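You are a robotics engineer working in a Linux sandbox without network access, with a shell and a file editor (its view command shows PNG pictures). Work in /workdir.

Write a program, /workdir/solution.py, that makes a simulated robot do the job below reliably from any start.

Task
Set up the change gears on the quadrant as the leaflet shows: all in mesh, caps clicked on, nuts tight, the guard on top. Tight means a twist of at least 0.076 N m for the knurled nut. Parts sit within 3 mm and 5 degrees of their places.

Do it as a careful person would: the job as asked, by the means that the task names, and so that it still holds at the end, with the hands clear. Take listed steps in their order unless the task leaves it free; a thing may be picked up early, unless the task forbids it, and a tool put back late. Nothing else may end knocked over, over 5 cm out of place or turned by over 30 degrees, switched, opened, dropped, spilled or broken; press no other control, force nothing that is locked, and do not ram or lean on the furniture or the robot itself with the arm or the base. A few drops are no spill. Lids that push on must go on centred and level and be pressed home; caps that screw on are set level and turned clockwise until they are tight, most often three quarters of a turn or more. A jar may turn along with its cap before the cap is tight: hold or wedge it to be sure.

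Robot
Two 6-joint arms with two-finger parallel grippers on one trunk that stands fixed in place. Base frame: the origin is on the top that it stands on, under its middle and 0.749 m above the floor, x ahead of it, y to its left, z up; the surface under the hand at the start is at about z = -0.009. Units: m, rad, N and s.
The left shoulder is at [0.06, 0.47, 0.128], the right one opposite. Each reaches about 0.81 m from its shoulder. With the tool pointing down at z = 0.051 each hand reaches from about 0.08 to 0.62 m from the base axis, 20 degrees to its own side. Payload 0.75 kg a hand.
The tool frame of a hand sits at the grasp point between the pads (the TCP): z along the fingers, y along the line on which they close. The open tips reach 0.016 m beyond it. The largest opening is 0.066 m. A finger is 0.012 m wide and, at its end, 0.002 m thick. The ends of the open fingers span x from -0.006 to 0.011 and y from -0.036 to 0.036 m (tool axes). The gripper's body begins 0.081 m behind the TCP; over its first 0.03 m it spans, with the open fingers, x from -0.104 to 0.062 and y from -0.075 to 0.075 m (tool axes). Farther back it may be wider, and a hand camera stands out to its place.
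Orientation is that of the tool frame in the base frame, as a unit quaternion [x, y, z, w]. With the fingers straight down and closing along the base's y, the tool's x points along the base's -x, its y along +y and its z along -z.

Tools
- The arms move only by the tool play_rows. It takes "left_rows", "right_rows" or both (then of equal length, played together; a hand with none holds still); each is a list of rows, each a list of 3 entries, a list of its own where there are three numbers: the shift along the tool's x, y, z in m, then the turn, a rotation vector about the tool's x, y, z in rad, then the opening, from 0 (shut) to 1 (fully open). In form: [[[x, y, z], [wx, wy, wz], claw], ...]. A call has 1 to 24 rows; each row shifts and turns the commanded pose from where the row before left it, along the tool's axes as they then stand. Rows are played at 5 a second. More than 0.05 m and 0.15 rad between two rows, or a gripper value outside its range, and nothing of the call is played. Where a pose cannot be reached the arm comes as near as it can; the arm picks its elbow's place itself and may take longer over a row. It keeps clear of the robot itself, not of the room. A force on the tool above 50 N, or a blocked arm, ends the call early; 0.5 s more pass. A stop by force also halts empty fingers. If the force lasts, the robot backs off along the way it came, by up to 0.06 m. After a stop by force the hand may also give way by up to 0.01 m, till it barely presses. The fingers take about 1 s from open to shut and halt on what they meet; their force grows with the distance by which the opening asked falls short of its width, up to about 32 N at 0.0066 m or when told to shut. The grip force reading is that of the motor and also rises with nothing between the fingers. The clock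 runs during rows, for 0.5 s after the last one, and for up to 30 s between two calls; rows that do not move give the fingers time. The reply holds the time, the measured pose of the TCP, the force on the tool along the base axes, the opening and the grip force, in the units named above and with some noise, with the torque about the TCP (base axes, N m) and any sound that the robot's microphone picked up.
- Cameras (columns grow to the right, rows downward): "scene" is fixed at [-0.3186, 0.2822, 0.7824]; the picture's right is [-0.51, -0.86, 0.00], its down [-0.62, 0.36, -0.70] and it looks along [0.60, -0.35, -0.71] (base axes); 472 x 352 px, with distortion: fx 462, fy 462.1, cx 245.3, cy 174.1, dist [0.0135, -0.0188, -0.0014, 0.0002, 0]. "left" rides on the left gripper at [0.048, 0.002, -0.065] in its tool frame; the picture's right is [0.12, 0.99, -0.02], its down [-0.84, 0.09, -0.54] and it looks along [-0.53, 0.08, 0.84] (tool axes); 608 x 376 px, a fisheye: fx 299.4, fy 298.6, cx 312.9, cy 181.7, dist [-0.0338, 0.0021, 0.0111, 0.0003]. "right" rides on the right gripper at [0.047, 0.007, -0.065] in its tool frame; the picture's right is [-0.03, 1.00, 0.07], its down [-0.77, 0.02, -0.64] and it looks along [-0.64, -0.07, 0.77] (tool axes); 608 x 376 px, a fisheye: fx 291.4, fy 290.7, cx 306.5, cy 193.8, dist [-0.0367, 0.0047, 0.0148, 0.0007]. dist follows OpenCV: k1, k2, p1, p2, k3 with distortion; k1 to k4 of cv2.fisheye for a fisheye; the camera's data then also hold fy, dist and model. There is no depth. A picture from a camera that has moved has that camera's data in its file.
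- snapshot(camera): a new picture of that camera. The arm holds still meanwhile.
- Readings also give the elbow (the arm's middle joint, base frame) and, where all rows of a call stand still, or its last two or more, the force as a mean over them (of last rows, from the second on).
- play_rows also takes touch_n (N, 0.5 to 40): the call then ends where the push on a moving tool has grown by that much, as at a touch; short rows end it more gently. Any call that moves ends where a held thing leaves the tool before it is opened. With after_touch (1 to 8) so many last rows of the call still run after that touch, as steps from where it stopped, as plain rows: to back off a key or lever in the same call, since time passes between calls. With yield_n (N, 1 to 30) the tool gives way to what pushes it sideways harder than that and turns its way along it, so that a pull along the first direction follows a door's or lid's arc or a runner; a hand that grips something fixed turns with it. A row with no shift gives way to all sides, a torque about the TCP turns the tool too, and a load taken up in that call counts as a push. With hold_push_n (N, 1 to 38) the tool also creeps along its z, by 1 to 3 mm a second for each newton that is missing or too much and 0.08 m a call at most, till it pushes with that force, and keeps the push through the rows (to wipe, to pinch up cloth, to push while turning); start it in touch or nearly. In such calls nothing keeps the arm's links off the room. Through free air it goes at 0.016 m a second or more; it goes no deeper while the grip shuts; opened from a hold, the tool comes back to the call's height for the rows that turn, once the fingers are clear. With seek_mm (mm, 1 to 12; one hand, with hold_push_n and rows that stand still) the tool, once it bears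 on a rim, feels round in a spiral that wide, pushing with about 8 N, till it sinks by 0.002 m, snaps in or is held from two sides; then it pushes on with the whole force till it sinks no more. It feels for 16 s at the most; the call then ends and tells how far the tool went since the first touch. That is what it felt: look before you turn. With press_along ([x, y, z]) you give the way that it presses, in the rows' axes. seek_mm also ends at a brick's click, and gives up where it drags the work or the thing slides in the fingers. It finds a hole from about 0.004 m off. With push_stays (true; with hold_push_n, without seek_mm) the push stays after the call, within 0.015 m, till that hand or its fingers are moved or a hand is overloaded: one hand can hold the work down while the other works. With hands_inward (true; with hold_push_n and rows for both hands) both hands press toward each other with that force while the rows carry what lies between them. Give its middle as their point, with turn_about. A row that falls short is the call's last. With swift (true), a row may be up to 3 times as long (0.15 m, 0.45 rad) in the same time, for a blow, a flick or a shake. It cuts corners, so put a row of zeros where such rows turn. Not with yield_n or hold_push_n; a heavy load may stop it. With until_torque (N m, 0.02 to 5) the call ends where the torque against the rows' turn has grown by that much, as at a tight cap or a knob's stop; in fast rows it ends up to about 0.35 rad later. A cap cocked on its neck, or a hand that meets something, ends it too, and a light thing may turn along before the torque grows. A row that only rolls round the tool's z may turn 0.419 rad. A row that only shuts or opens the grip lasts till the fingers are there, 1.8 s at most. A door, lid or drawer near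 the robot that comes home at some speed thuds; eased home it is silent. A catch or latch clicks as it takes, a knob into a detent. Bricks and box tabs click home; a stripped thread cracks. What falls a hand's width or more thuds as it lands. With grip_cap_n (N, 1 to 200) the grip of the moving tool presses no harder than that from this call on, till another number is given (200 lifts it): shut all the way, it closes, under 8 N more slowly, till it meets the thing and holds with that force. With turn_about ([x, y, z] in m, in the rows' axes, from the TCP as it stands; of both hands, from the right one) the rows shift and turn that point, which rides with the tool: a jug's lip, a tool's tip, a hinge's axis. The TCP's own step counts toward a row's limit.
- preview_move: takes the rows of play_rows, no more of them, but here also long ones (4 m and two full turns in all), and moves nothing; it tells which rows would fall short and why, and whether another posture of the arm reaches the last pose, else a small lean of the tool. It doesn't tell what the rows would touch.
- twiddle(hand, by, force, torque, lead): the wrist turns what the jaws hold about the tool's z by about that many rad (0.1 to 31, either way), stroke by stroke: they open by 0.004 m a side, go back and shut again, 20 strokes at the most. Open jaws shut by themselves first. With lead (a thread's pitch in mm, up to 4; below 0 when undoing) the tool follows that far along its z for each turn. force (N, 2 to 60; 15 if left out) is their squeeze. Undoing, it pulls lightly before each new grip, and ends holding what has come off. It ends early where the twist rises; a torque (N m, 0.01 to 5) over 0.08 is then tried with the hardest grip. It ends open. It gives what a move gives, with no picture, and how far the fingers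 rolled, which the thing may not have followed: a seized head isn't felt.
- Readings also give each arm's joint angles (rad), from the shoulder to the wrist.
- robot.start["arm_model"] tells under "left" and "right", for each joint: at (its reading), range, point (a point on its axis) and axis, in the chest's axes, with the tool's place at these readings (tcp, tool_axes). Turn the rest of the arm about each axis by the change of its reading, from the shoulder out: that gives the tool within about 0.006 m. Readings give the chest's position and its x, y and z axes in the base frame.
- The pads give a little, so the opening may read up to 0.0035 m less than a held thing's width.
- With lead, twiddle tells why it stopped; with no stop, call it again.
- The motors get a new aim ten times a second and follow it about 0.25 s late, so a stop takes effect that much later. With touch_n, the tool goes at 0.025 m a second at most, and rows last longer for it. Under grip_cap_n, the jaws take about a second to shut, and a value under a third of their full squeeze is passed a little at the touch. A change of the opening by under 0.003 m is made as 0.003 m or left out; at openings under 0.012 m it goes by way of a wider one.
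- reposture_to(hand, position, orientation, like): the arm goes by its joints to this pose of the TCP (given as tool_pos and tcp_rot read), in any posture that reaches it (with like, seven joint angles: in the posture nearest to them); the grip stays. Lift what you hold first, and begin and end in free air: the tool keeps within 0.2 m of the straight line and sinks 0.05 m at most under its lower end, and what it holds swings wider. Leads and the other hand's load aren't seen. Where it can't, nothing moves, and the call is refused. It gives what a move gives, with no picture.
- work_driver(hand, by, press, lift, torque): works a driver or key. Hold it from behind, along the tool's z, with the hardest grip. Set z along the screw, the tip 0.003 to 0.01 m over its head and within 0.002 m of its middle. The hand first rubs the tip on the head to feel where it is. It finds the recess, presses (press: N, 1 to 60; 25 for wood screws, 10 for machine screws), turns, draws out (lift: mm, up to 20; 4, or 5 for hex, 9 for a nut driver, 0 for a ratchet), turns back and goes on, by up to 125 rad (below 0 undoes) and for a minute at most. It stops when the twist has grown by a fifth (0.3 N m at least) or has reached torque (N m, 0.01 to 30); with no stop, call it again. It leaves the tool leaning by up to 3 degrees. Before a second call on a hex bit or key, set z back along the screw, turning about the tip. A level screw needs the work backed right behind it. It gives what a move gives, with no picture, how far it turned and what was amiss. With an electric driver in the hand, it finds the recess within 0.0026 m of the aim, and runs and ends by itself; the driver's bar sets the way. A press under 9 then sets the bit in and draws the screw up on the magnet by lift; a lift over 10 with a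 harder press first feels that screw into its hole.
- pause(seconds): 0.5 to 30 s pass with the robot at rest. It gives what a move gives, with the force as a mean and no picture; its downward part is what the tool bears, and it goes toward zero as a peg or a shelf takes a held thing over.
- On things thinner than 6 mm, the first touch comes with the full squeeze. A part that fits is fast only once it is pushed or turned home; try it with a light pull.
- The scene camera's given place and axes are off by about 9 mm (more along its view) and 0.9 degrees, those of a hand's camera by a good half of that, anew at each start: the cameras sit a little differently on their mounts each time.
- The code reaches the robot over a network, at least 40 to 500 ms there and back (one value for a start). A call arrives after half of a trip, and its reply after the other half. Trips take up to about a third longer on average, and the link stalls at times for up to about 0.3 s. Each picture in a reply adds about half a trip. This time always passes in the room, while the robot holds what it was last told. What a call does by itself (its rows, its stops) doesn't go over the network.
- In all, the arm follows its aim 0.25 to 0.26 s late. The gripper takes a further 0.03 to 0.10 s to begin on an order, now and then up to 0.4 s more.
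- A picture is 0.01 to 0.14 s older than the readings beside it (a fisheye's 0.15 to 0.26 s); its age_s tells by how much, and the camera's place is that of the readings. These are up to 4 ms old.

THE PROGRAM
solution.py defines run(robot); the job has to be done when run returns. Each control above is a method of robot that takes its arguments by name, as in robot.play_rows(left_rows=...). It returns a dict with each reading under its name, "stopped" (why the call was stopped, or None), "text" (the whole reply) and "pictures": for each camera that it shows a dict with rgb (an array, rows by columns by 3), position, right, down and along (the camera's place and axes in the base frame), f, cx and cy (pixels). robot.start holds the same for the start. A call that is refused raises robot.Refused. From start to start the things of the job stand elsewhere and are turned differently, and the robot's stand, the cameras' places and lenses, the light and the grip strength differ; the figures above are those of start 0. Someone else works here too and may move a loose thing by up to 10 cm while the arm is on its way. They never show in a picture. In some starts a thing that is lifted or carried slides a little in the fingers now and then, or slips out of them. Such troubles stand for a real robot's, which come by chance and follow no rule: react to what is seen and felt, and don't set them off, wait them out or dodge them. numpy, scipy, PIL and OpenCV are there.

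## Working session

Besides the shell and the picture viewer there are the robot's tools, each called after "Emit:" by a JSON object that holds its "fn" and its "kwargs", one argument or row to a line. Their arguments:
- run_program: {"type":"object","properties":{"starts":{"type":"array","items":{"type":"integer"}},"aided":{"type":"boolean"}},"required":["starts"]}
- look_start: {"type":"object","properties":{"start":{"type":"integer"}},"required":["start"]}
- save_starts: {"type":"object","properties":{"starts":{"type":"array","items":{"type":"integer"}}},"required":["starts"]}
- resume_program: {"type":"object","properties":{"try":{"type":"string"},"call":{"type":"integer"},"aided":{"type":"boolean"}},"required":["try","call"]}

Start 0 reads:
time_s: 0.0
left_tool_pos: [0.3467, 0.062, 0.2322]
left_tcp_rot: [0.003, 1.0, 0.007, -0.005]
left_wrist_force: [0.0, -0.2, 0.6]
left_torque: [0.02, 0.0, 0.01]
left_finger_gap: 0.066
left_grasp_force: 0.0
left_joint angles: [0.958, 0.581, 0.0, 0.7, 0.0, 1.878, 0.951]
left_elbow: [0.1831, 0.2948, 0.346]
right_tool_pos: [0.2836, -0.2108, 0.296]
right_tcp_rot: [-0.002, 1.0, -0.005, -0.005]
right_wrist_force: [-0.8, 0.3, 0.6]
right_torque: [-0.03, 0.01, -0.02]
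right_finger_gap: 0.066
right_grasp_force: 0.1
right_joint angles: [0.859, -0.023, 0.0, 1.372, 0.0, 1.808, 0.855]
right_elbow: [0.0941, -0.43, 0.4288]
chest position: [0.0001, 0.0001, 0.1281]
chest axes: [[1.0, 0.0, 0.0], [0.0, 1.0, 0.0], [0.0, 0.0, 1.0]]
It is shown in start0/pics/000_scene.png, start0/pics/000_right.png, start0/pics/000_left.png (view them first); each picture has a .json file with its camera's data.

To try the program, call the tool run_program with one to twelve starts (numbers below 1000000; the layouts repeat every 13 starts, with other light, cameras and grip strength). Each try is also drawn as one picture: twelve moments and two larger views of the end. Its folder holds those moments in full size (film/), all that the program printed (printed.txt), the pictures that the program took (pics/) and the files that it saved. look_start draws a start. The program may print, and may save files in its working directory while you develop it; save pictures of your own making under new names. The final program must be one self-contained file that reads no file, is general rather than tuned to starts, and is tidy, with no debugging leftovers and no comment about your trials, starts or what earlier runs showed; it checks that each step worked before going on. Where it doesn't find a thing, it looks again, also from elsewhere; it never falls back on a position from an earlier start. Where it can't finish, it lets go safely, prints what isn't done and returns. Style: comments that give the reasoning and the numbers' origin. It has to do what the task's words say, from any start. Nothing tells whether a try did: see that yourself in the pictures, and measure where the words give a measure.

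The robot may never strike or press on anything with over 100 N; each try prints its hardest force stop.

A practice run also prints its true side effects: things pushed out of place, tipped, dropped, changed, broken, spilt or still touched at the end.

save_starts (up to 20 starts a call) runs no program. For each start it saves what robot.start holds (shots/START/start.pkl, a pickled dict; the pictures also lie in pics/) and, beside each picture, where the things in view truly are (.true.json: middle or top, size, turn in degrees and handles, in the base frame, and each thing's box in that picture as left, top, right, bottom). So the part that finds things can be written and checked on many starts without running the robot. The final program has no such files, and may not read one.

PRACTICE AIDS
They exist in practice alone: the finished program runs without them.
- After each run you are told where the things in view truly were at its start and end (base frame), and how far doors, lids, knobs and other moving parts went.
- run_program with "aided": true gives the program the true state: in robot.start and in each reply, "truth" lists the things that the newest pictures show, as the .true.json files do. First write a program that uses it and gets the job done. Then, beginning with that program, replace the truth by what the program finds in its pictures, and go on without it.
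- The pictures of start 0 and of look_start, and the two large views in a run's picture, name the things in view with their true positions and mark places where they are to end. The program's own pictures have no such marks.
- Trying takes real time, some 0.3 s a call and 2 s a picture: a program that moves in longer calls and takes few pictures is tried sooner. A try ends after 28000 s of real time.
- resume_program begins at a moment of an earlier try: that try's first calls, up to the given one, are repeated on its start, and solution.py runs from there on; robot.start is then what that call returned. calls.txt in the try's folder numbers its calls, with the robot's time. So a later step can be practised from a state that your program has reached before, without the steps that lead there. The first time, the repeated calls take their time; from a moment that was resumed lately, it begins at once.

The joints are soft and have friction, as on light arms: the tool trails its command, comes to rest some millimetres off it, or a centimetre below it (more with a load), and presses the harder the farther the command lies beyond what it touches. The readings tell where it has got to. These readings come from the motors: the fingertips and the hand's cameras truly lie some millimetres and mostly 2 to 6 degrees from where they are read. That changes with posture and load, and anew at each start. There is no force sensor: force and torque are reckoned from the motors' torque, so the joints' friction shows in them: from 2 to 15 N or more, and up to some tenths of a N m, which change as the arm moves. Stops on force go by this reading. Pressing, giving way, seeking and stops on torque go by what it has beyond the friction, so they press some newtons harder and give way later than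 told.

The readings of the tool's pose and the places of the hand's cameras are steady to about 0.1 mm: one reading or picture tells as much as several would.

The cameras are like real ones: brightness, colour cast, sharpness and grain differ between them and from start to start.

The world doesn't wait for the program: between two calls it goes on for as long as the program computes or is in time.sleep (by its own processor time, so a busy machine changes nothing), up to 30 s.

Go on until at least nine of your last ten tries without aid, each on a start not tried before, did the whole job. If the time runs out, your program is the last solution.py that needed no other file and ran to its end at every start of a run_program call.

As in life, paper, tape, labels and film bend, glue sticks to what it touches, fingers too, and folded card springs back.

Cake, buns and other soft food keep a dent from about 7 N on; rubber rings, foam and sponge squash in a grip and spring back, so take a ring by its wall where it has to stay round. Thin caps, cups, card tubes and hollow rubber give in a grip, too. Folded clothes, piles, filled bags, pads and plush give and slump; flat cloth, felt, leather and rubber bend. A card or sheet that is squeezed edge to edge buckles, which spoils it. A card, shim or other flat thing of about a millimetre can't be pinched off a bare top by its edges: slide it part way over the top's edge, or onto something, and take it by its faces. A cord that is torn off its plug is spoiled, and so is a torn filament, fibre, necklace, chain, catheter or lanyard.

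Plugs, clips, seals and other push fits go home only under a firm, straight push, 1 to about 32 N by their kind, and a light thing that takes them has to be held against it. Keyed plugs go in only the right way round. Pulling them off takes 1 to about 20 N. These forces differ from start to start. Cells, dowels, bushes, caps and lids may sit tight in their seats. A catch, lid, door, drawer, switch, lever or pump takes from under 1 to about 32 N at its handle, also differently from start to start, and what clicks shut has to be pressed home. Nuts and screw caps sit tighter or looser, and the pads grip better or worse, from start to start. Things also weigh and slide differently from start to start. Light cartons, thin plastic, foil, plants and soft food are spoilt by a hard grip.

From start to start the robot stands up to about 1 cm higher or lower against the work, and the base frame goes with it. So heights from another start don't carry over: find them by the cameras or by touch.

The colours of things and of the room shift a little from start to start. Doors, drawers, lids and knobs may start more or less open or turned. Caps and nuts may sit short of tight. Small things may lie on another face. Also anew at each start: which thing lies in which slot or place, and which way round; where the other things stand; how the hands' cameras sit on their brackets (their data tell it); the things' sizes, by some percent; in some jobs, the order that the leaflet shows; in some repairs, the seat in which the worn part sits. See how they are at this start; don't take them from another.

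```bash
cd /workdir; ls -laR . | head -50; cat start0/pics/*.json; nproc; free -g; python3 -c "import cv2, scipy, numpy; print(cv2.__version__, scipy.__version__, numpy.__version__)"; pip list 2>/dev/null
```

```text
.:
total 16
drwxr-xr-x  4 agent agent 4096 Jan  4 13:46 .
drwxr-xr-x 22 root  root  4096 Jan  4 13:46 ..
drwxr-xr-x  2 agent agent 4096 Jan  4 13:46 pics
drwxr-xr-x  3 agent agent 4096 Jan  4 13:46 start0

./pics:
total 8
drwxr-xr-x 2 agent agent 4096 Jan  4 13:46 .
drwxr-xr-x 4 agent agent 4096 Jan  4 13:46 ..

./start0:
total 12
drwxr-xr-x 3 agent agent 4096 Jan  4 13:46 .
drwxr-xr-x 4 agent agent 4096 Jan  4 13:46 ..
drwxr-xr-x 2 agent agent 4096 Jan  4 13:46 pics

./start0/pics:
total 976
drwxr-xr-x 2 agent agent   4096 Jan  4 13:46 .
drwxr-xr-x 3 agent agent   4096 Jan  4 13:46 ..
-rw-r--r-- 1 agent agent    271 Jan  1  1970 000_left.json
-rw-r--r-- 1 agent agent 350044 Jan  1  1970 000_left.png
-rw-r--r-- 1 agent agent    276 Jan  1  1970 000_right.json
-rw-r--r-- 1 agent agent 321768 Jan  1  1970 000_right.png
-rw-r--r-- 1 agent agent    274 Jan  1  1970 000_scene.json
-rw-r--r-- 1 agent agent 300999 Jan  1  1970 000_scene.png
{"position": [0.2997, 0.063, 0.2977], "right": [-0.11, 0.9932, 0.0369], "down": [0.8467, 0.0742, 0.5269], "along": [0.5206, 0.0892, -0.8492], "f": 299.4, "cx": 312.9, "cy": 181.7, "fy": 298.6, "dist": [-0.0338, 0.0021, 0.0111, 0.0003], "model": "fisheye", "age_s": 0.219}{"position": [0.2363, -0.2026, 0.3606], "right": [0.0223, 0.9965, -0.0801], "down": [0.7774, 0.0331, 0.6283], "along": [0.6287, -0.0763, -0.7739], "f": 291.4, "cx": 306.5, "cy": 193.8, "fy": 290.7, "dist": [-0.0367, 0.0047, 0.0148, 0.0007], "model": "fisheye", "age_s": 0.235}{"position": [-0.3186, 0.2822, 0.7824], "right": [-0.5056, -0.8627, 0.0], "down": [-0.6161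, 0.3611, -0.7], "along": [0.604, -0.354, -0.7141], "f": 462.0, "cx": 245.3, "cy": 174.1, "fy": 462.1, "dist": [0.0135, -0.0188, -0.0014, 0.0002, 0], "model": "radial", "age_s": 0.061}2
               total        used        free      shared  buff/cache   available
Mem:               3           0           3           0           0           3
Swap:              0           0           0
4.12.0 1.16.1 2.3.5
```

View /workdir/start0/pics/000_scene.png

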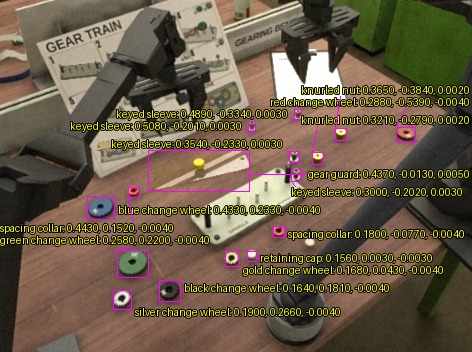

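View /workdir/start0/pics/000_right.png

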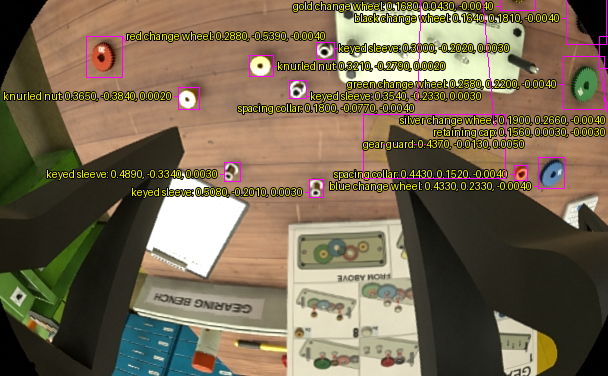

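View /workdir/start0/pics/000_left.png

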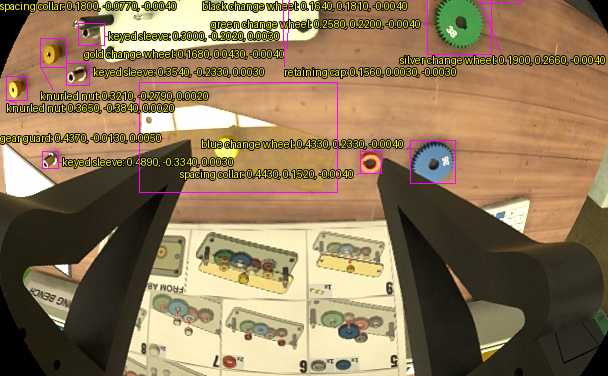

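Emit:
{"fn": "save_starts", "kwargs": {
  "starts": [0,1,2,3,4,5,6,7,8,9,10,11,12,13,14,15,16,17,18,19]
}}

```text
shots/0: start.pkl, pics/000_scene.true.json, pics/000_right.true.json, pics/000_left.true.json
shots/1: start.pkl, pics/000_scene.true.json, pics/000_right.true.json, pics/000_left.true.json
shots/2: start.pkl, pics/000_scene.true.json, pics/000_right.true.json, pics/000_left.true.json
shots/3: start.pkl, pics/000_scene.true.json, pics/000_right.true.json, pics/000_left.true.json
shots/4: start.pkl, pics/000_scene.true.json, pics/000_right.true.json, pics/000_left.true.json
shots/5: start.pkl, pics/000_scene.true.json, pics/000_right.true.json, pics/000_left.true.json
shots/6: start.pkl, pics/000_scene.true.json, pics/000_right.true.json, pics/000_left.true.json
shots/7: start.pkl, pics/000_scene.true.json, pics/000_right.true.json, pics/000_left.true.json
shots/8: start.pkl, pics/000_scene.true.json, pics/000_right.true.json, pics/000_left.true.json
shots/9: start.pkl, pics/000_scene.true.json, pics/000_right.true.json, pics/000_left.true.json
shots/10: start.pkl, pics/000_scene.true.json, pics/000_right.true.json, pics/000_left.true.json
shots/11: start.pkl, pics/000_scene.true.json, pics/000_right.true.json, pics/000_left.true.json
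shots/12: start.pkl, pics/000_scene.true.json, pics/000_right.true.json, pics/000_left.true.json
shots/13: start.pkl, pics/000_scene.true.json, pics/000_right.true.json, pics/000_left.true.json
shots/14: start.pkl, pics/000_scene.true.json, pics/000_right.true.json, pics/000_left.true.json
shots/15: start.pkl, pics/000_scene.true.json, pics/000_right.true.json, pics/000_left.true.json
shots/16: start.pkl, pics/000_scene.true.json, pics/000_right.true.json, pics/000_left.true.json
shots/17: start.pkl, pics/000_scene.true.json, pics/000_right.true.json, pics/000_left.true.json
shots/18: start.pkl, pics/000_scene.true.json, pics/000_right.true.json, pics/000_left.true.json
shots/19: start.pkl, pics/000_scene.true.json, pics/000_right.true.json, pics/000_left.true.json
```

```bash
cd /workdir; ls -R shots/0; cat shots/0/pics/000_scene.true.json; echo; python3 -c "
import pickle
s=pickle.load(open('shots/0/start.pkl','rb'))
for k,v in s.items():
    if k=='pictures':
        for c,p in v.items(): print(c,{a:(b if a!='rgb' else b.shape) for a,b in p.items()})
    else: print(k,v)
"; python3 -V; python3 -c "import torch"; python3 -c "import sklearn"; python3 -c "import matplotlib"; which gcc g++ cc
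```

```text
shots/0:
pics
start.pkl

shots/0/pics:
000_left.json
000_left.png
000_left.true.json
000_right.json
000_right.png
000_right.true.json
000_scene.json
000_scene.png
000_scene.true.json
{"time_s": 0.0, "things": [{"name": "black change wheel", "centre": [0.164, 0.181, -0.004], "size": [0.039, 0.039, 0.01], "yaw": -174.0, "tilt": 0, "foot_top_z": [-0.009, 0.001], "box": [159, 280, 180, 301]}, {"name": "red change wheel", "centre": [0.288, -0.539, -0.004], "size": [0.048, 0.048, 0.01], "yaw": -106.0, "tilt": 0, "foot_top_z": [-0.009, 0.001], "box": [396, 127, 415, 142]}, {"name": "gold change wheel", "centre": [0.168, 0.043, -0.004], "size": [0.03, 0.03, 0.01], "yaw": 132.0, "tilt": 0, "foot_top_z": [-0.009, 0.001], "box": [225, 251, 239, 266]}, {"name": "green change wheel", "centre": [0.258, 0.22, -0.004], "size": [0.06, 0.06, 0.01], "yaw": 56.0, "tilt": 0, "foot_top_z": [-0.009, 0.001], "box": [117, 250, 148, 277]}, {"name": "silver change wheel", "centre": [0.19, 0.266, -0.004], "size": [0.033, 0.033, 0.01], "yaw": 175.0, "tilt": 0, "foot_top_z": [-0.009, 0.001], "box": [113, 290, 131, 309]}, {"name": "blue change wheel", "centre": [0.433, 0.233, -0.004], "size": [0.057, 0.057, 0.01], "yaw": -151.0, "tilt": 0, "foot_top_z": [-0.009, 0.001], "box": [87, 196, 114, 219]}, {"name": "keyed sleeve", "centre": [0.489, -0.334, 0.003], "size": [0.021, 0.021, 0.024], "yaw": -168.0, "tilt": 0, "foot_top_z": [-0.009, 0.015], "box": [294, 109, 301, 120]}, {"name": "keyed sleeve", "centre": [0.508, -0.201, 0.003], "size": [0.021, 0.021, 0.024], "yaw": -52.0, "tilt": 0, "foot_top_z": [-0.009, 0.015], "box": [248, 121, 255, 132]}, {"name": "keyed sleeve", "centre": [0.354, -0.233, 0.003], "size": [0.021, 0.021, 0.024], "yaw": 129.0, "tilt": 0, "foot_top_z": [-0.009, 0.015],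 "box": [289, 151, 299, 162]}, {"name": "keyed sleeve", "centre": [0.3, -0.202, 0.003], "size": [0.021, 0.021, 0.024], "yaw": 155.0, "tilt": 0, "foot_top_z": [-0.009, 0.015], "box": [291, 169, 300, 181]}, {"name": "spacing collar", "centre": [0.18, -0.077, -0.004], "size": [0.024, 0.024, 0.01], "yaw": -68.0, "tilt": 0, "foot_top_z": [-0.009, 0.001], "box": [273, 226, 284, 237]}, {"name": "spacing collar", "centre": [0.443, 0.152, -0.004], "size": [0.024, 0.024, 0.01], "yaw": -93.0, "tilt": 0, "foot_top_z": [-0.009, 0.001], "box": [128, 187, 139, 197]}, {"name": "gear guard", "centre": [0.437, -0.013, 0.005], "size": [0.242, 0.072, 0.028], "yaw": -101.0, "tilt": 0, "foot_top_z": [-0.009, 0.019], "box": [148, 150, 249, 191]}, {"name": "knurled nut", "centre": [0.321, -0.279, 0.002], "size": [0.026, 0.026, 0.021], "yaw": -13.0, "tilt": 0, "foot_top_z": [-0.009, 0.012], "box": [312, 152, 323, 164]}, {"name": "retaining cap", "centre": [0.156, 0.003, -0.003], "size": [0.019, 0.019, 0.011], "yaw": -156.0, "tilt": 0, "foot_top_z": [-0.009, 0.002], "box": [247, 251, 256, 261]}, {"name": "knurled nut", "centre": [0.365, -0.384, 0.002], "size": [0.026, 0.026, 0.021], "yaw": -61.0, "tilt": 0, "foot_top_z": [-0.009, 0.012], "box": [335, 128, 346, 140]}]}
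stopped None
text time_s: 0.0
left_tool_pos: [0.3467, 0.062, 0.2322]
left_tcp_rot: [0.003, 1.0, 0.007, -0.005]
left_wrist_force: [0.0, -0.2, 0.6]
left_torque: [0.02, 0.0, 0.01]
left_finger_gap: 0.066
left_grasp_force: 0.0
left_joint angles: [0.958, 0.581, 0.0, 0.7, 0.0, 1.878, 0.951]
left_elbow: [0.1831, 0.2948, 0.346]
right_tool_pos: [0.2836, -0.2108, 0.296]
right_tcp_rot: [-0.002, 1.0, -0.005, -0.005]
right_wrist_force: [-0.8, 0.3, 0.6]
right_torque: [-0.03, 0.01, -0.02]
right_finger_gap: 0.066
right_grasp_force: 0.1
right_joint angles: [0.859, -0.023, 0.0, 1.372, 0.0, 1.808, 0.855]
right_elbow: [0.0941, -0.43, 0.4288]
chest position: [0.0001, 0.0001, 0.1281]
chest axes: [[1.0, 0.0, 0.0], [0.0, 1.0, 0.0], [0.0, 0.0, 1.0]]
time_s 0.0
left_tool_pos [0.3467, 0.062, 0.2322]
left_tcp_rot [0.003, 1.0, 0.007, -0.005]
left_wrist_force [0.0, -0.2, 0.6]
left_torque [0.02, 0.0, 0.01]
left_finger_gap 0.066
left_grasp_force 0.0
left_joint angles [0.958, 0.581, 0.0, 0.7, 0.0, 1.878, 0.951]
left_elbow [0.1831, 0.2948, 0.346]
right_tool_pos [0.2836, -0.2108, 0.296]
right_tcp_rot [-0.002, 1.0, -0.005, -0.005]
right_wrist_force [-0.8, 0.3, 0.6]
right_torque [-0.03, 0.01, -0.02]
right_finger_gap 0.066
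right_grasp_force 0.1
right_joint angles [0.859, -0.023, 0.0, 1.372, 0.0, 1.808, 0.855]
right_elbow [0.0941, -0.43, 0.4288]
chest position [0.0001, 0.0001, 0.1281]
chest axes [[1.0, 0.0, 0.0], [0.0, 1.0, 0.0], [0.0, 0.0, 1.0]]
scene {'position': array([-0.3186,  0.2822,  0.7824]), 'right': array([-0.5056, -0.8627,  0.    ]), 'down': array([-0.6161,  0.3611, -0.7   ]), 'along': array([ 0.604 , -0.354 , -0.7141]), 'f': 462.0, 'cx': 245.3, 'cy': 174.1, 'fy': 462.1, 'dist': array([ 0.0135, -0.0188, -0.0014,  0.0002,  0.    ]), 'model': 'radial', 'age_s': 0.061, 'rgb': (352, 472, 3)}
right {'position': array([ 0.2363, -0.2026,  0.3606]), 'right': array([ 0.0223,  0.9965, -0.0801]), 'down': array([0.7774, 0.0331, 0.6283]), 'along': array([ 0.6287, -0.0763, -0.7739]), 'f': 291.4, 'cx': 306.5, 'cy': 193.8, 'fy': 290.7, 'dist': array([-0.0367,  0.0047,  0.0148,  0.0007]), 'model': 'fisheye', 'age_s': 0.235, 'rgb': (376, 608, 3)}
left {'position': array([0.2997, 0.063 , 0.2977]), 'right': array([-0.11  ,  0.9932,  0.0369]), 'down': array([0.8467, 0.0742, 0.5269]), 'along': array([ 0.5206,  0.0892, -0.8492]), 'f': 299.4, 'cx': 312.9, 'cy': 181.7, 'fy': 298.6, 'dist': array([-0.0338,  0.0021,  0.0111,  0.0003]), 'model': 'fisheye', 'age_s': 0.219, 'rgb': (376, 608, 3)}
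arm_model {'left': {'at': [0.95819, 0.58102, 0.00017, 0.6997, 0.00035, 1.87867, 0.95173], 'range': [[-3.05433, 3.05433], [-1.81514, 1.22173], [0.0, 0.0], [0.03491, 3.10669], [-3.05433, 3.05433], [-1.8326, 2.19911], [-3.05433, 3.05433]], 'point': [[0.06, 0.47, -0.048], [0.06, 0.47, 0.0], [0.06, 0.47, 0.0], [0.1833, 0.2945, 0.2181], [0.2935, 0.1377, 0.2753], [0.3486, 0.0593, 0.3039], [0.3475, 0.0608, 0.1992]], 'axis': [[0.0, 0.0, -1.0], [0.8182, 0.575, 0.0], [0.0, 0.0, 0.0], [0.8182, 0.575, 0.0], [-0.551, 0.784, -0.286], [0.8182, 0.5749, -0.0004], [0.0106, -0.0144, 0.9998]], 'slides': [False, False, False, False, False, False, False], 'tcp': [0.3466, 0.0622, 0.1042], 'tool_axes': [[-0.9999, 0.0057, 0.0099], [0.0058, 0.9999, 0.0144], [-0.0098, 0.0144, -0.9998]]}, 'right': {'at': [0.85905, -0.02286, 0.0, 1.37165, 0.00087, 1.80816, 0.85539], 'range': [[-3.05433, 3.05433], [-1.81514, 1.22173], [0.0, 0.0], [0.03491, 3.10669], [-3.05433, 3.05433], [-1.8326, 2.19911], [-3.05433, 3.05433]], 'point': [[0.06, -0.47, -0.048], [0.06, -0.47, 0.0], [0.06, -0.47, 0.0], [0.0944, -0.4301, 0.3013], [0.2218, -0.2824, 0.3454], [0.2855, -0.2085, 0.3674], [0.2844, -0.2097, 0.2627]], 'axis': [[0.0, 0.0, 1.0], [-0.7572, 0.6532, 0.0], [0.0, 0.0, 0.0], [-0.7572, 0.6532, 0.0], [0.6371, 0.7386, 0.2203], [-0.7573, 0.653, 0.0008], [-0.0106, -0.011, -0.9999]], 'slides': [False, False, False, False, False, False, False], 'tcp': [0.2835, -0.2107, 0.1677], 'tool_axes': [[-0.9999, -0.003, 0.0098], [-0.0032, 0.9999, -0.011], [-0.0098, -0.011, -0.9999]]}}
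Python 3.13.15Traceback (most recent call last):
  File "<string>", line 1, in <module>
    import torch
ModuleNotFoundError: No module named 'torch'
Traceback (most recent call last):
  File "<string>", line 1, in <module>
    import sklearn
ModuleNotFoundError: No module named 'sklearn'
Traceback (most recent call last):
  File "<string>", line 1, in <module>
    import matplotlib
ModuleNotFoundError: No module named 'matplotlib'
which: no gcc in (/usr/local/sbin:/usr/local/bin:/usr/sbin:/usr/bin:/sbin:/bin)
which: no g++ in (/usr/local/sbin:/usr/local/bin:/usr/sbin:/usr/bin:/sbin:/bin)
which: no cc in (/usr/local/sbin:/usr/local/bin:/usr/sbin:/usr/bin:/sbin:/bin)
```

```bash
cd /workdir; mkdir -p v; cat > u.py <<'E'
import pickle, json, numpy as np, cv2
def st(i): return pickle.load(open(f'/workdir/shots/{i}/start.pkl','rb'))
def save(name,rgb,s=1):
    if s!=1: rgb=cv2.resize(rgb,None,fx=s,fy=s,interpolation=cv2.INTER_CUBIC)
    cv2.imwrite('/workdir/v/'+name+'.png',np.ascontiguousarray(rgb[...,::-1]) if rgb.ndim==3 else rgb)
def grid(ims,n):
    h=max(i.shape[0] for i in ims); w=max(i.shape[1] for i in ims)
    r=(len(ims)+n-1)//n
    G=np.zeros((r*h,n*w,3),np.uint8)
    for k,i in enumerate(ims):
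        if i.ndim==2: i=np.dstack([i]*3)
        G[k//n*h:k//n*h+i.shape[0],k%n*w:k%n*w+i.shape[1]]=i
    return G
E
python3 -c "
from u import *
s=st(0)
save('a',s['pictures']['scene']['rgb'],3.5)
save('b',s['pictures']['left']['rgb'][::-1,::-1],2.8)
save('c',s['pictures']['right']['rgb'][::-1,::-1],2.8)
save('d',grid([st(i)['pictures']['scene']['rgb'] for i in range(1,17)],4))
"
```

```text
(no output)
```

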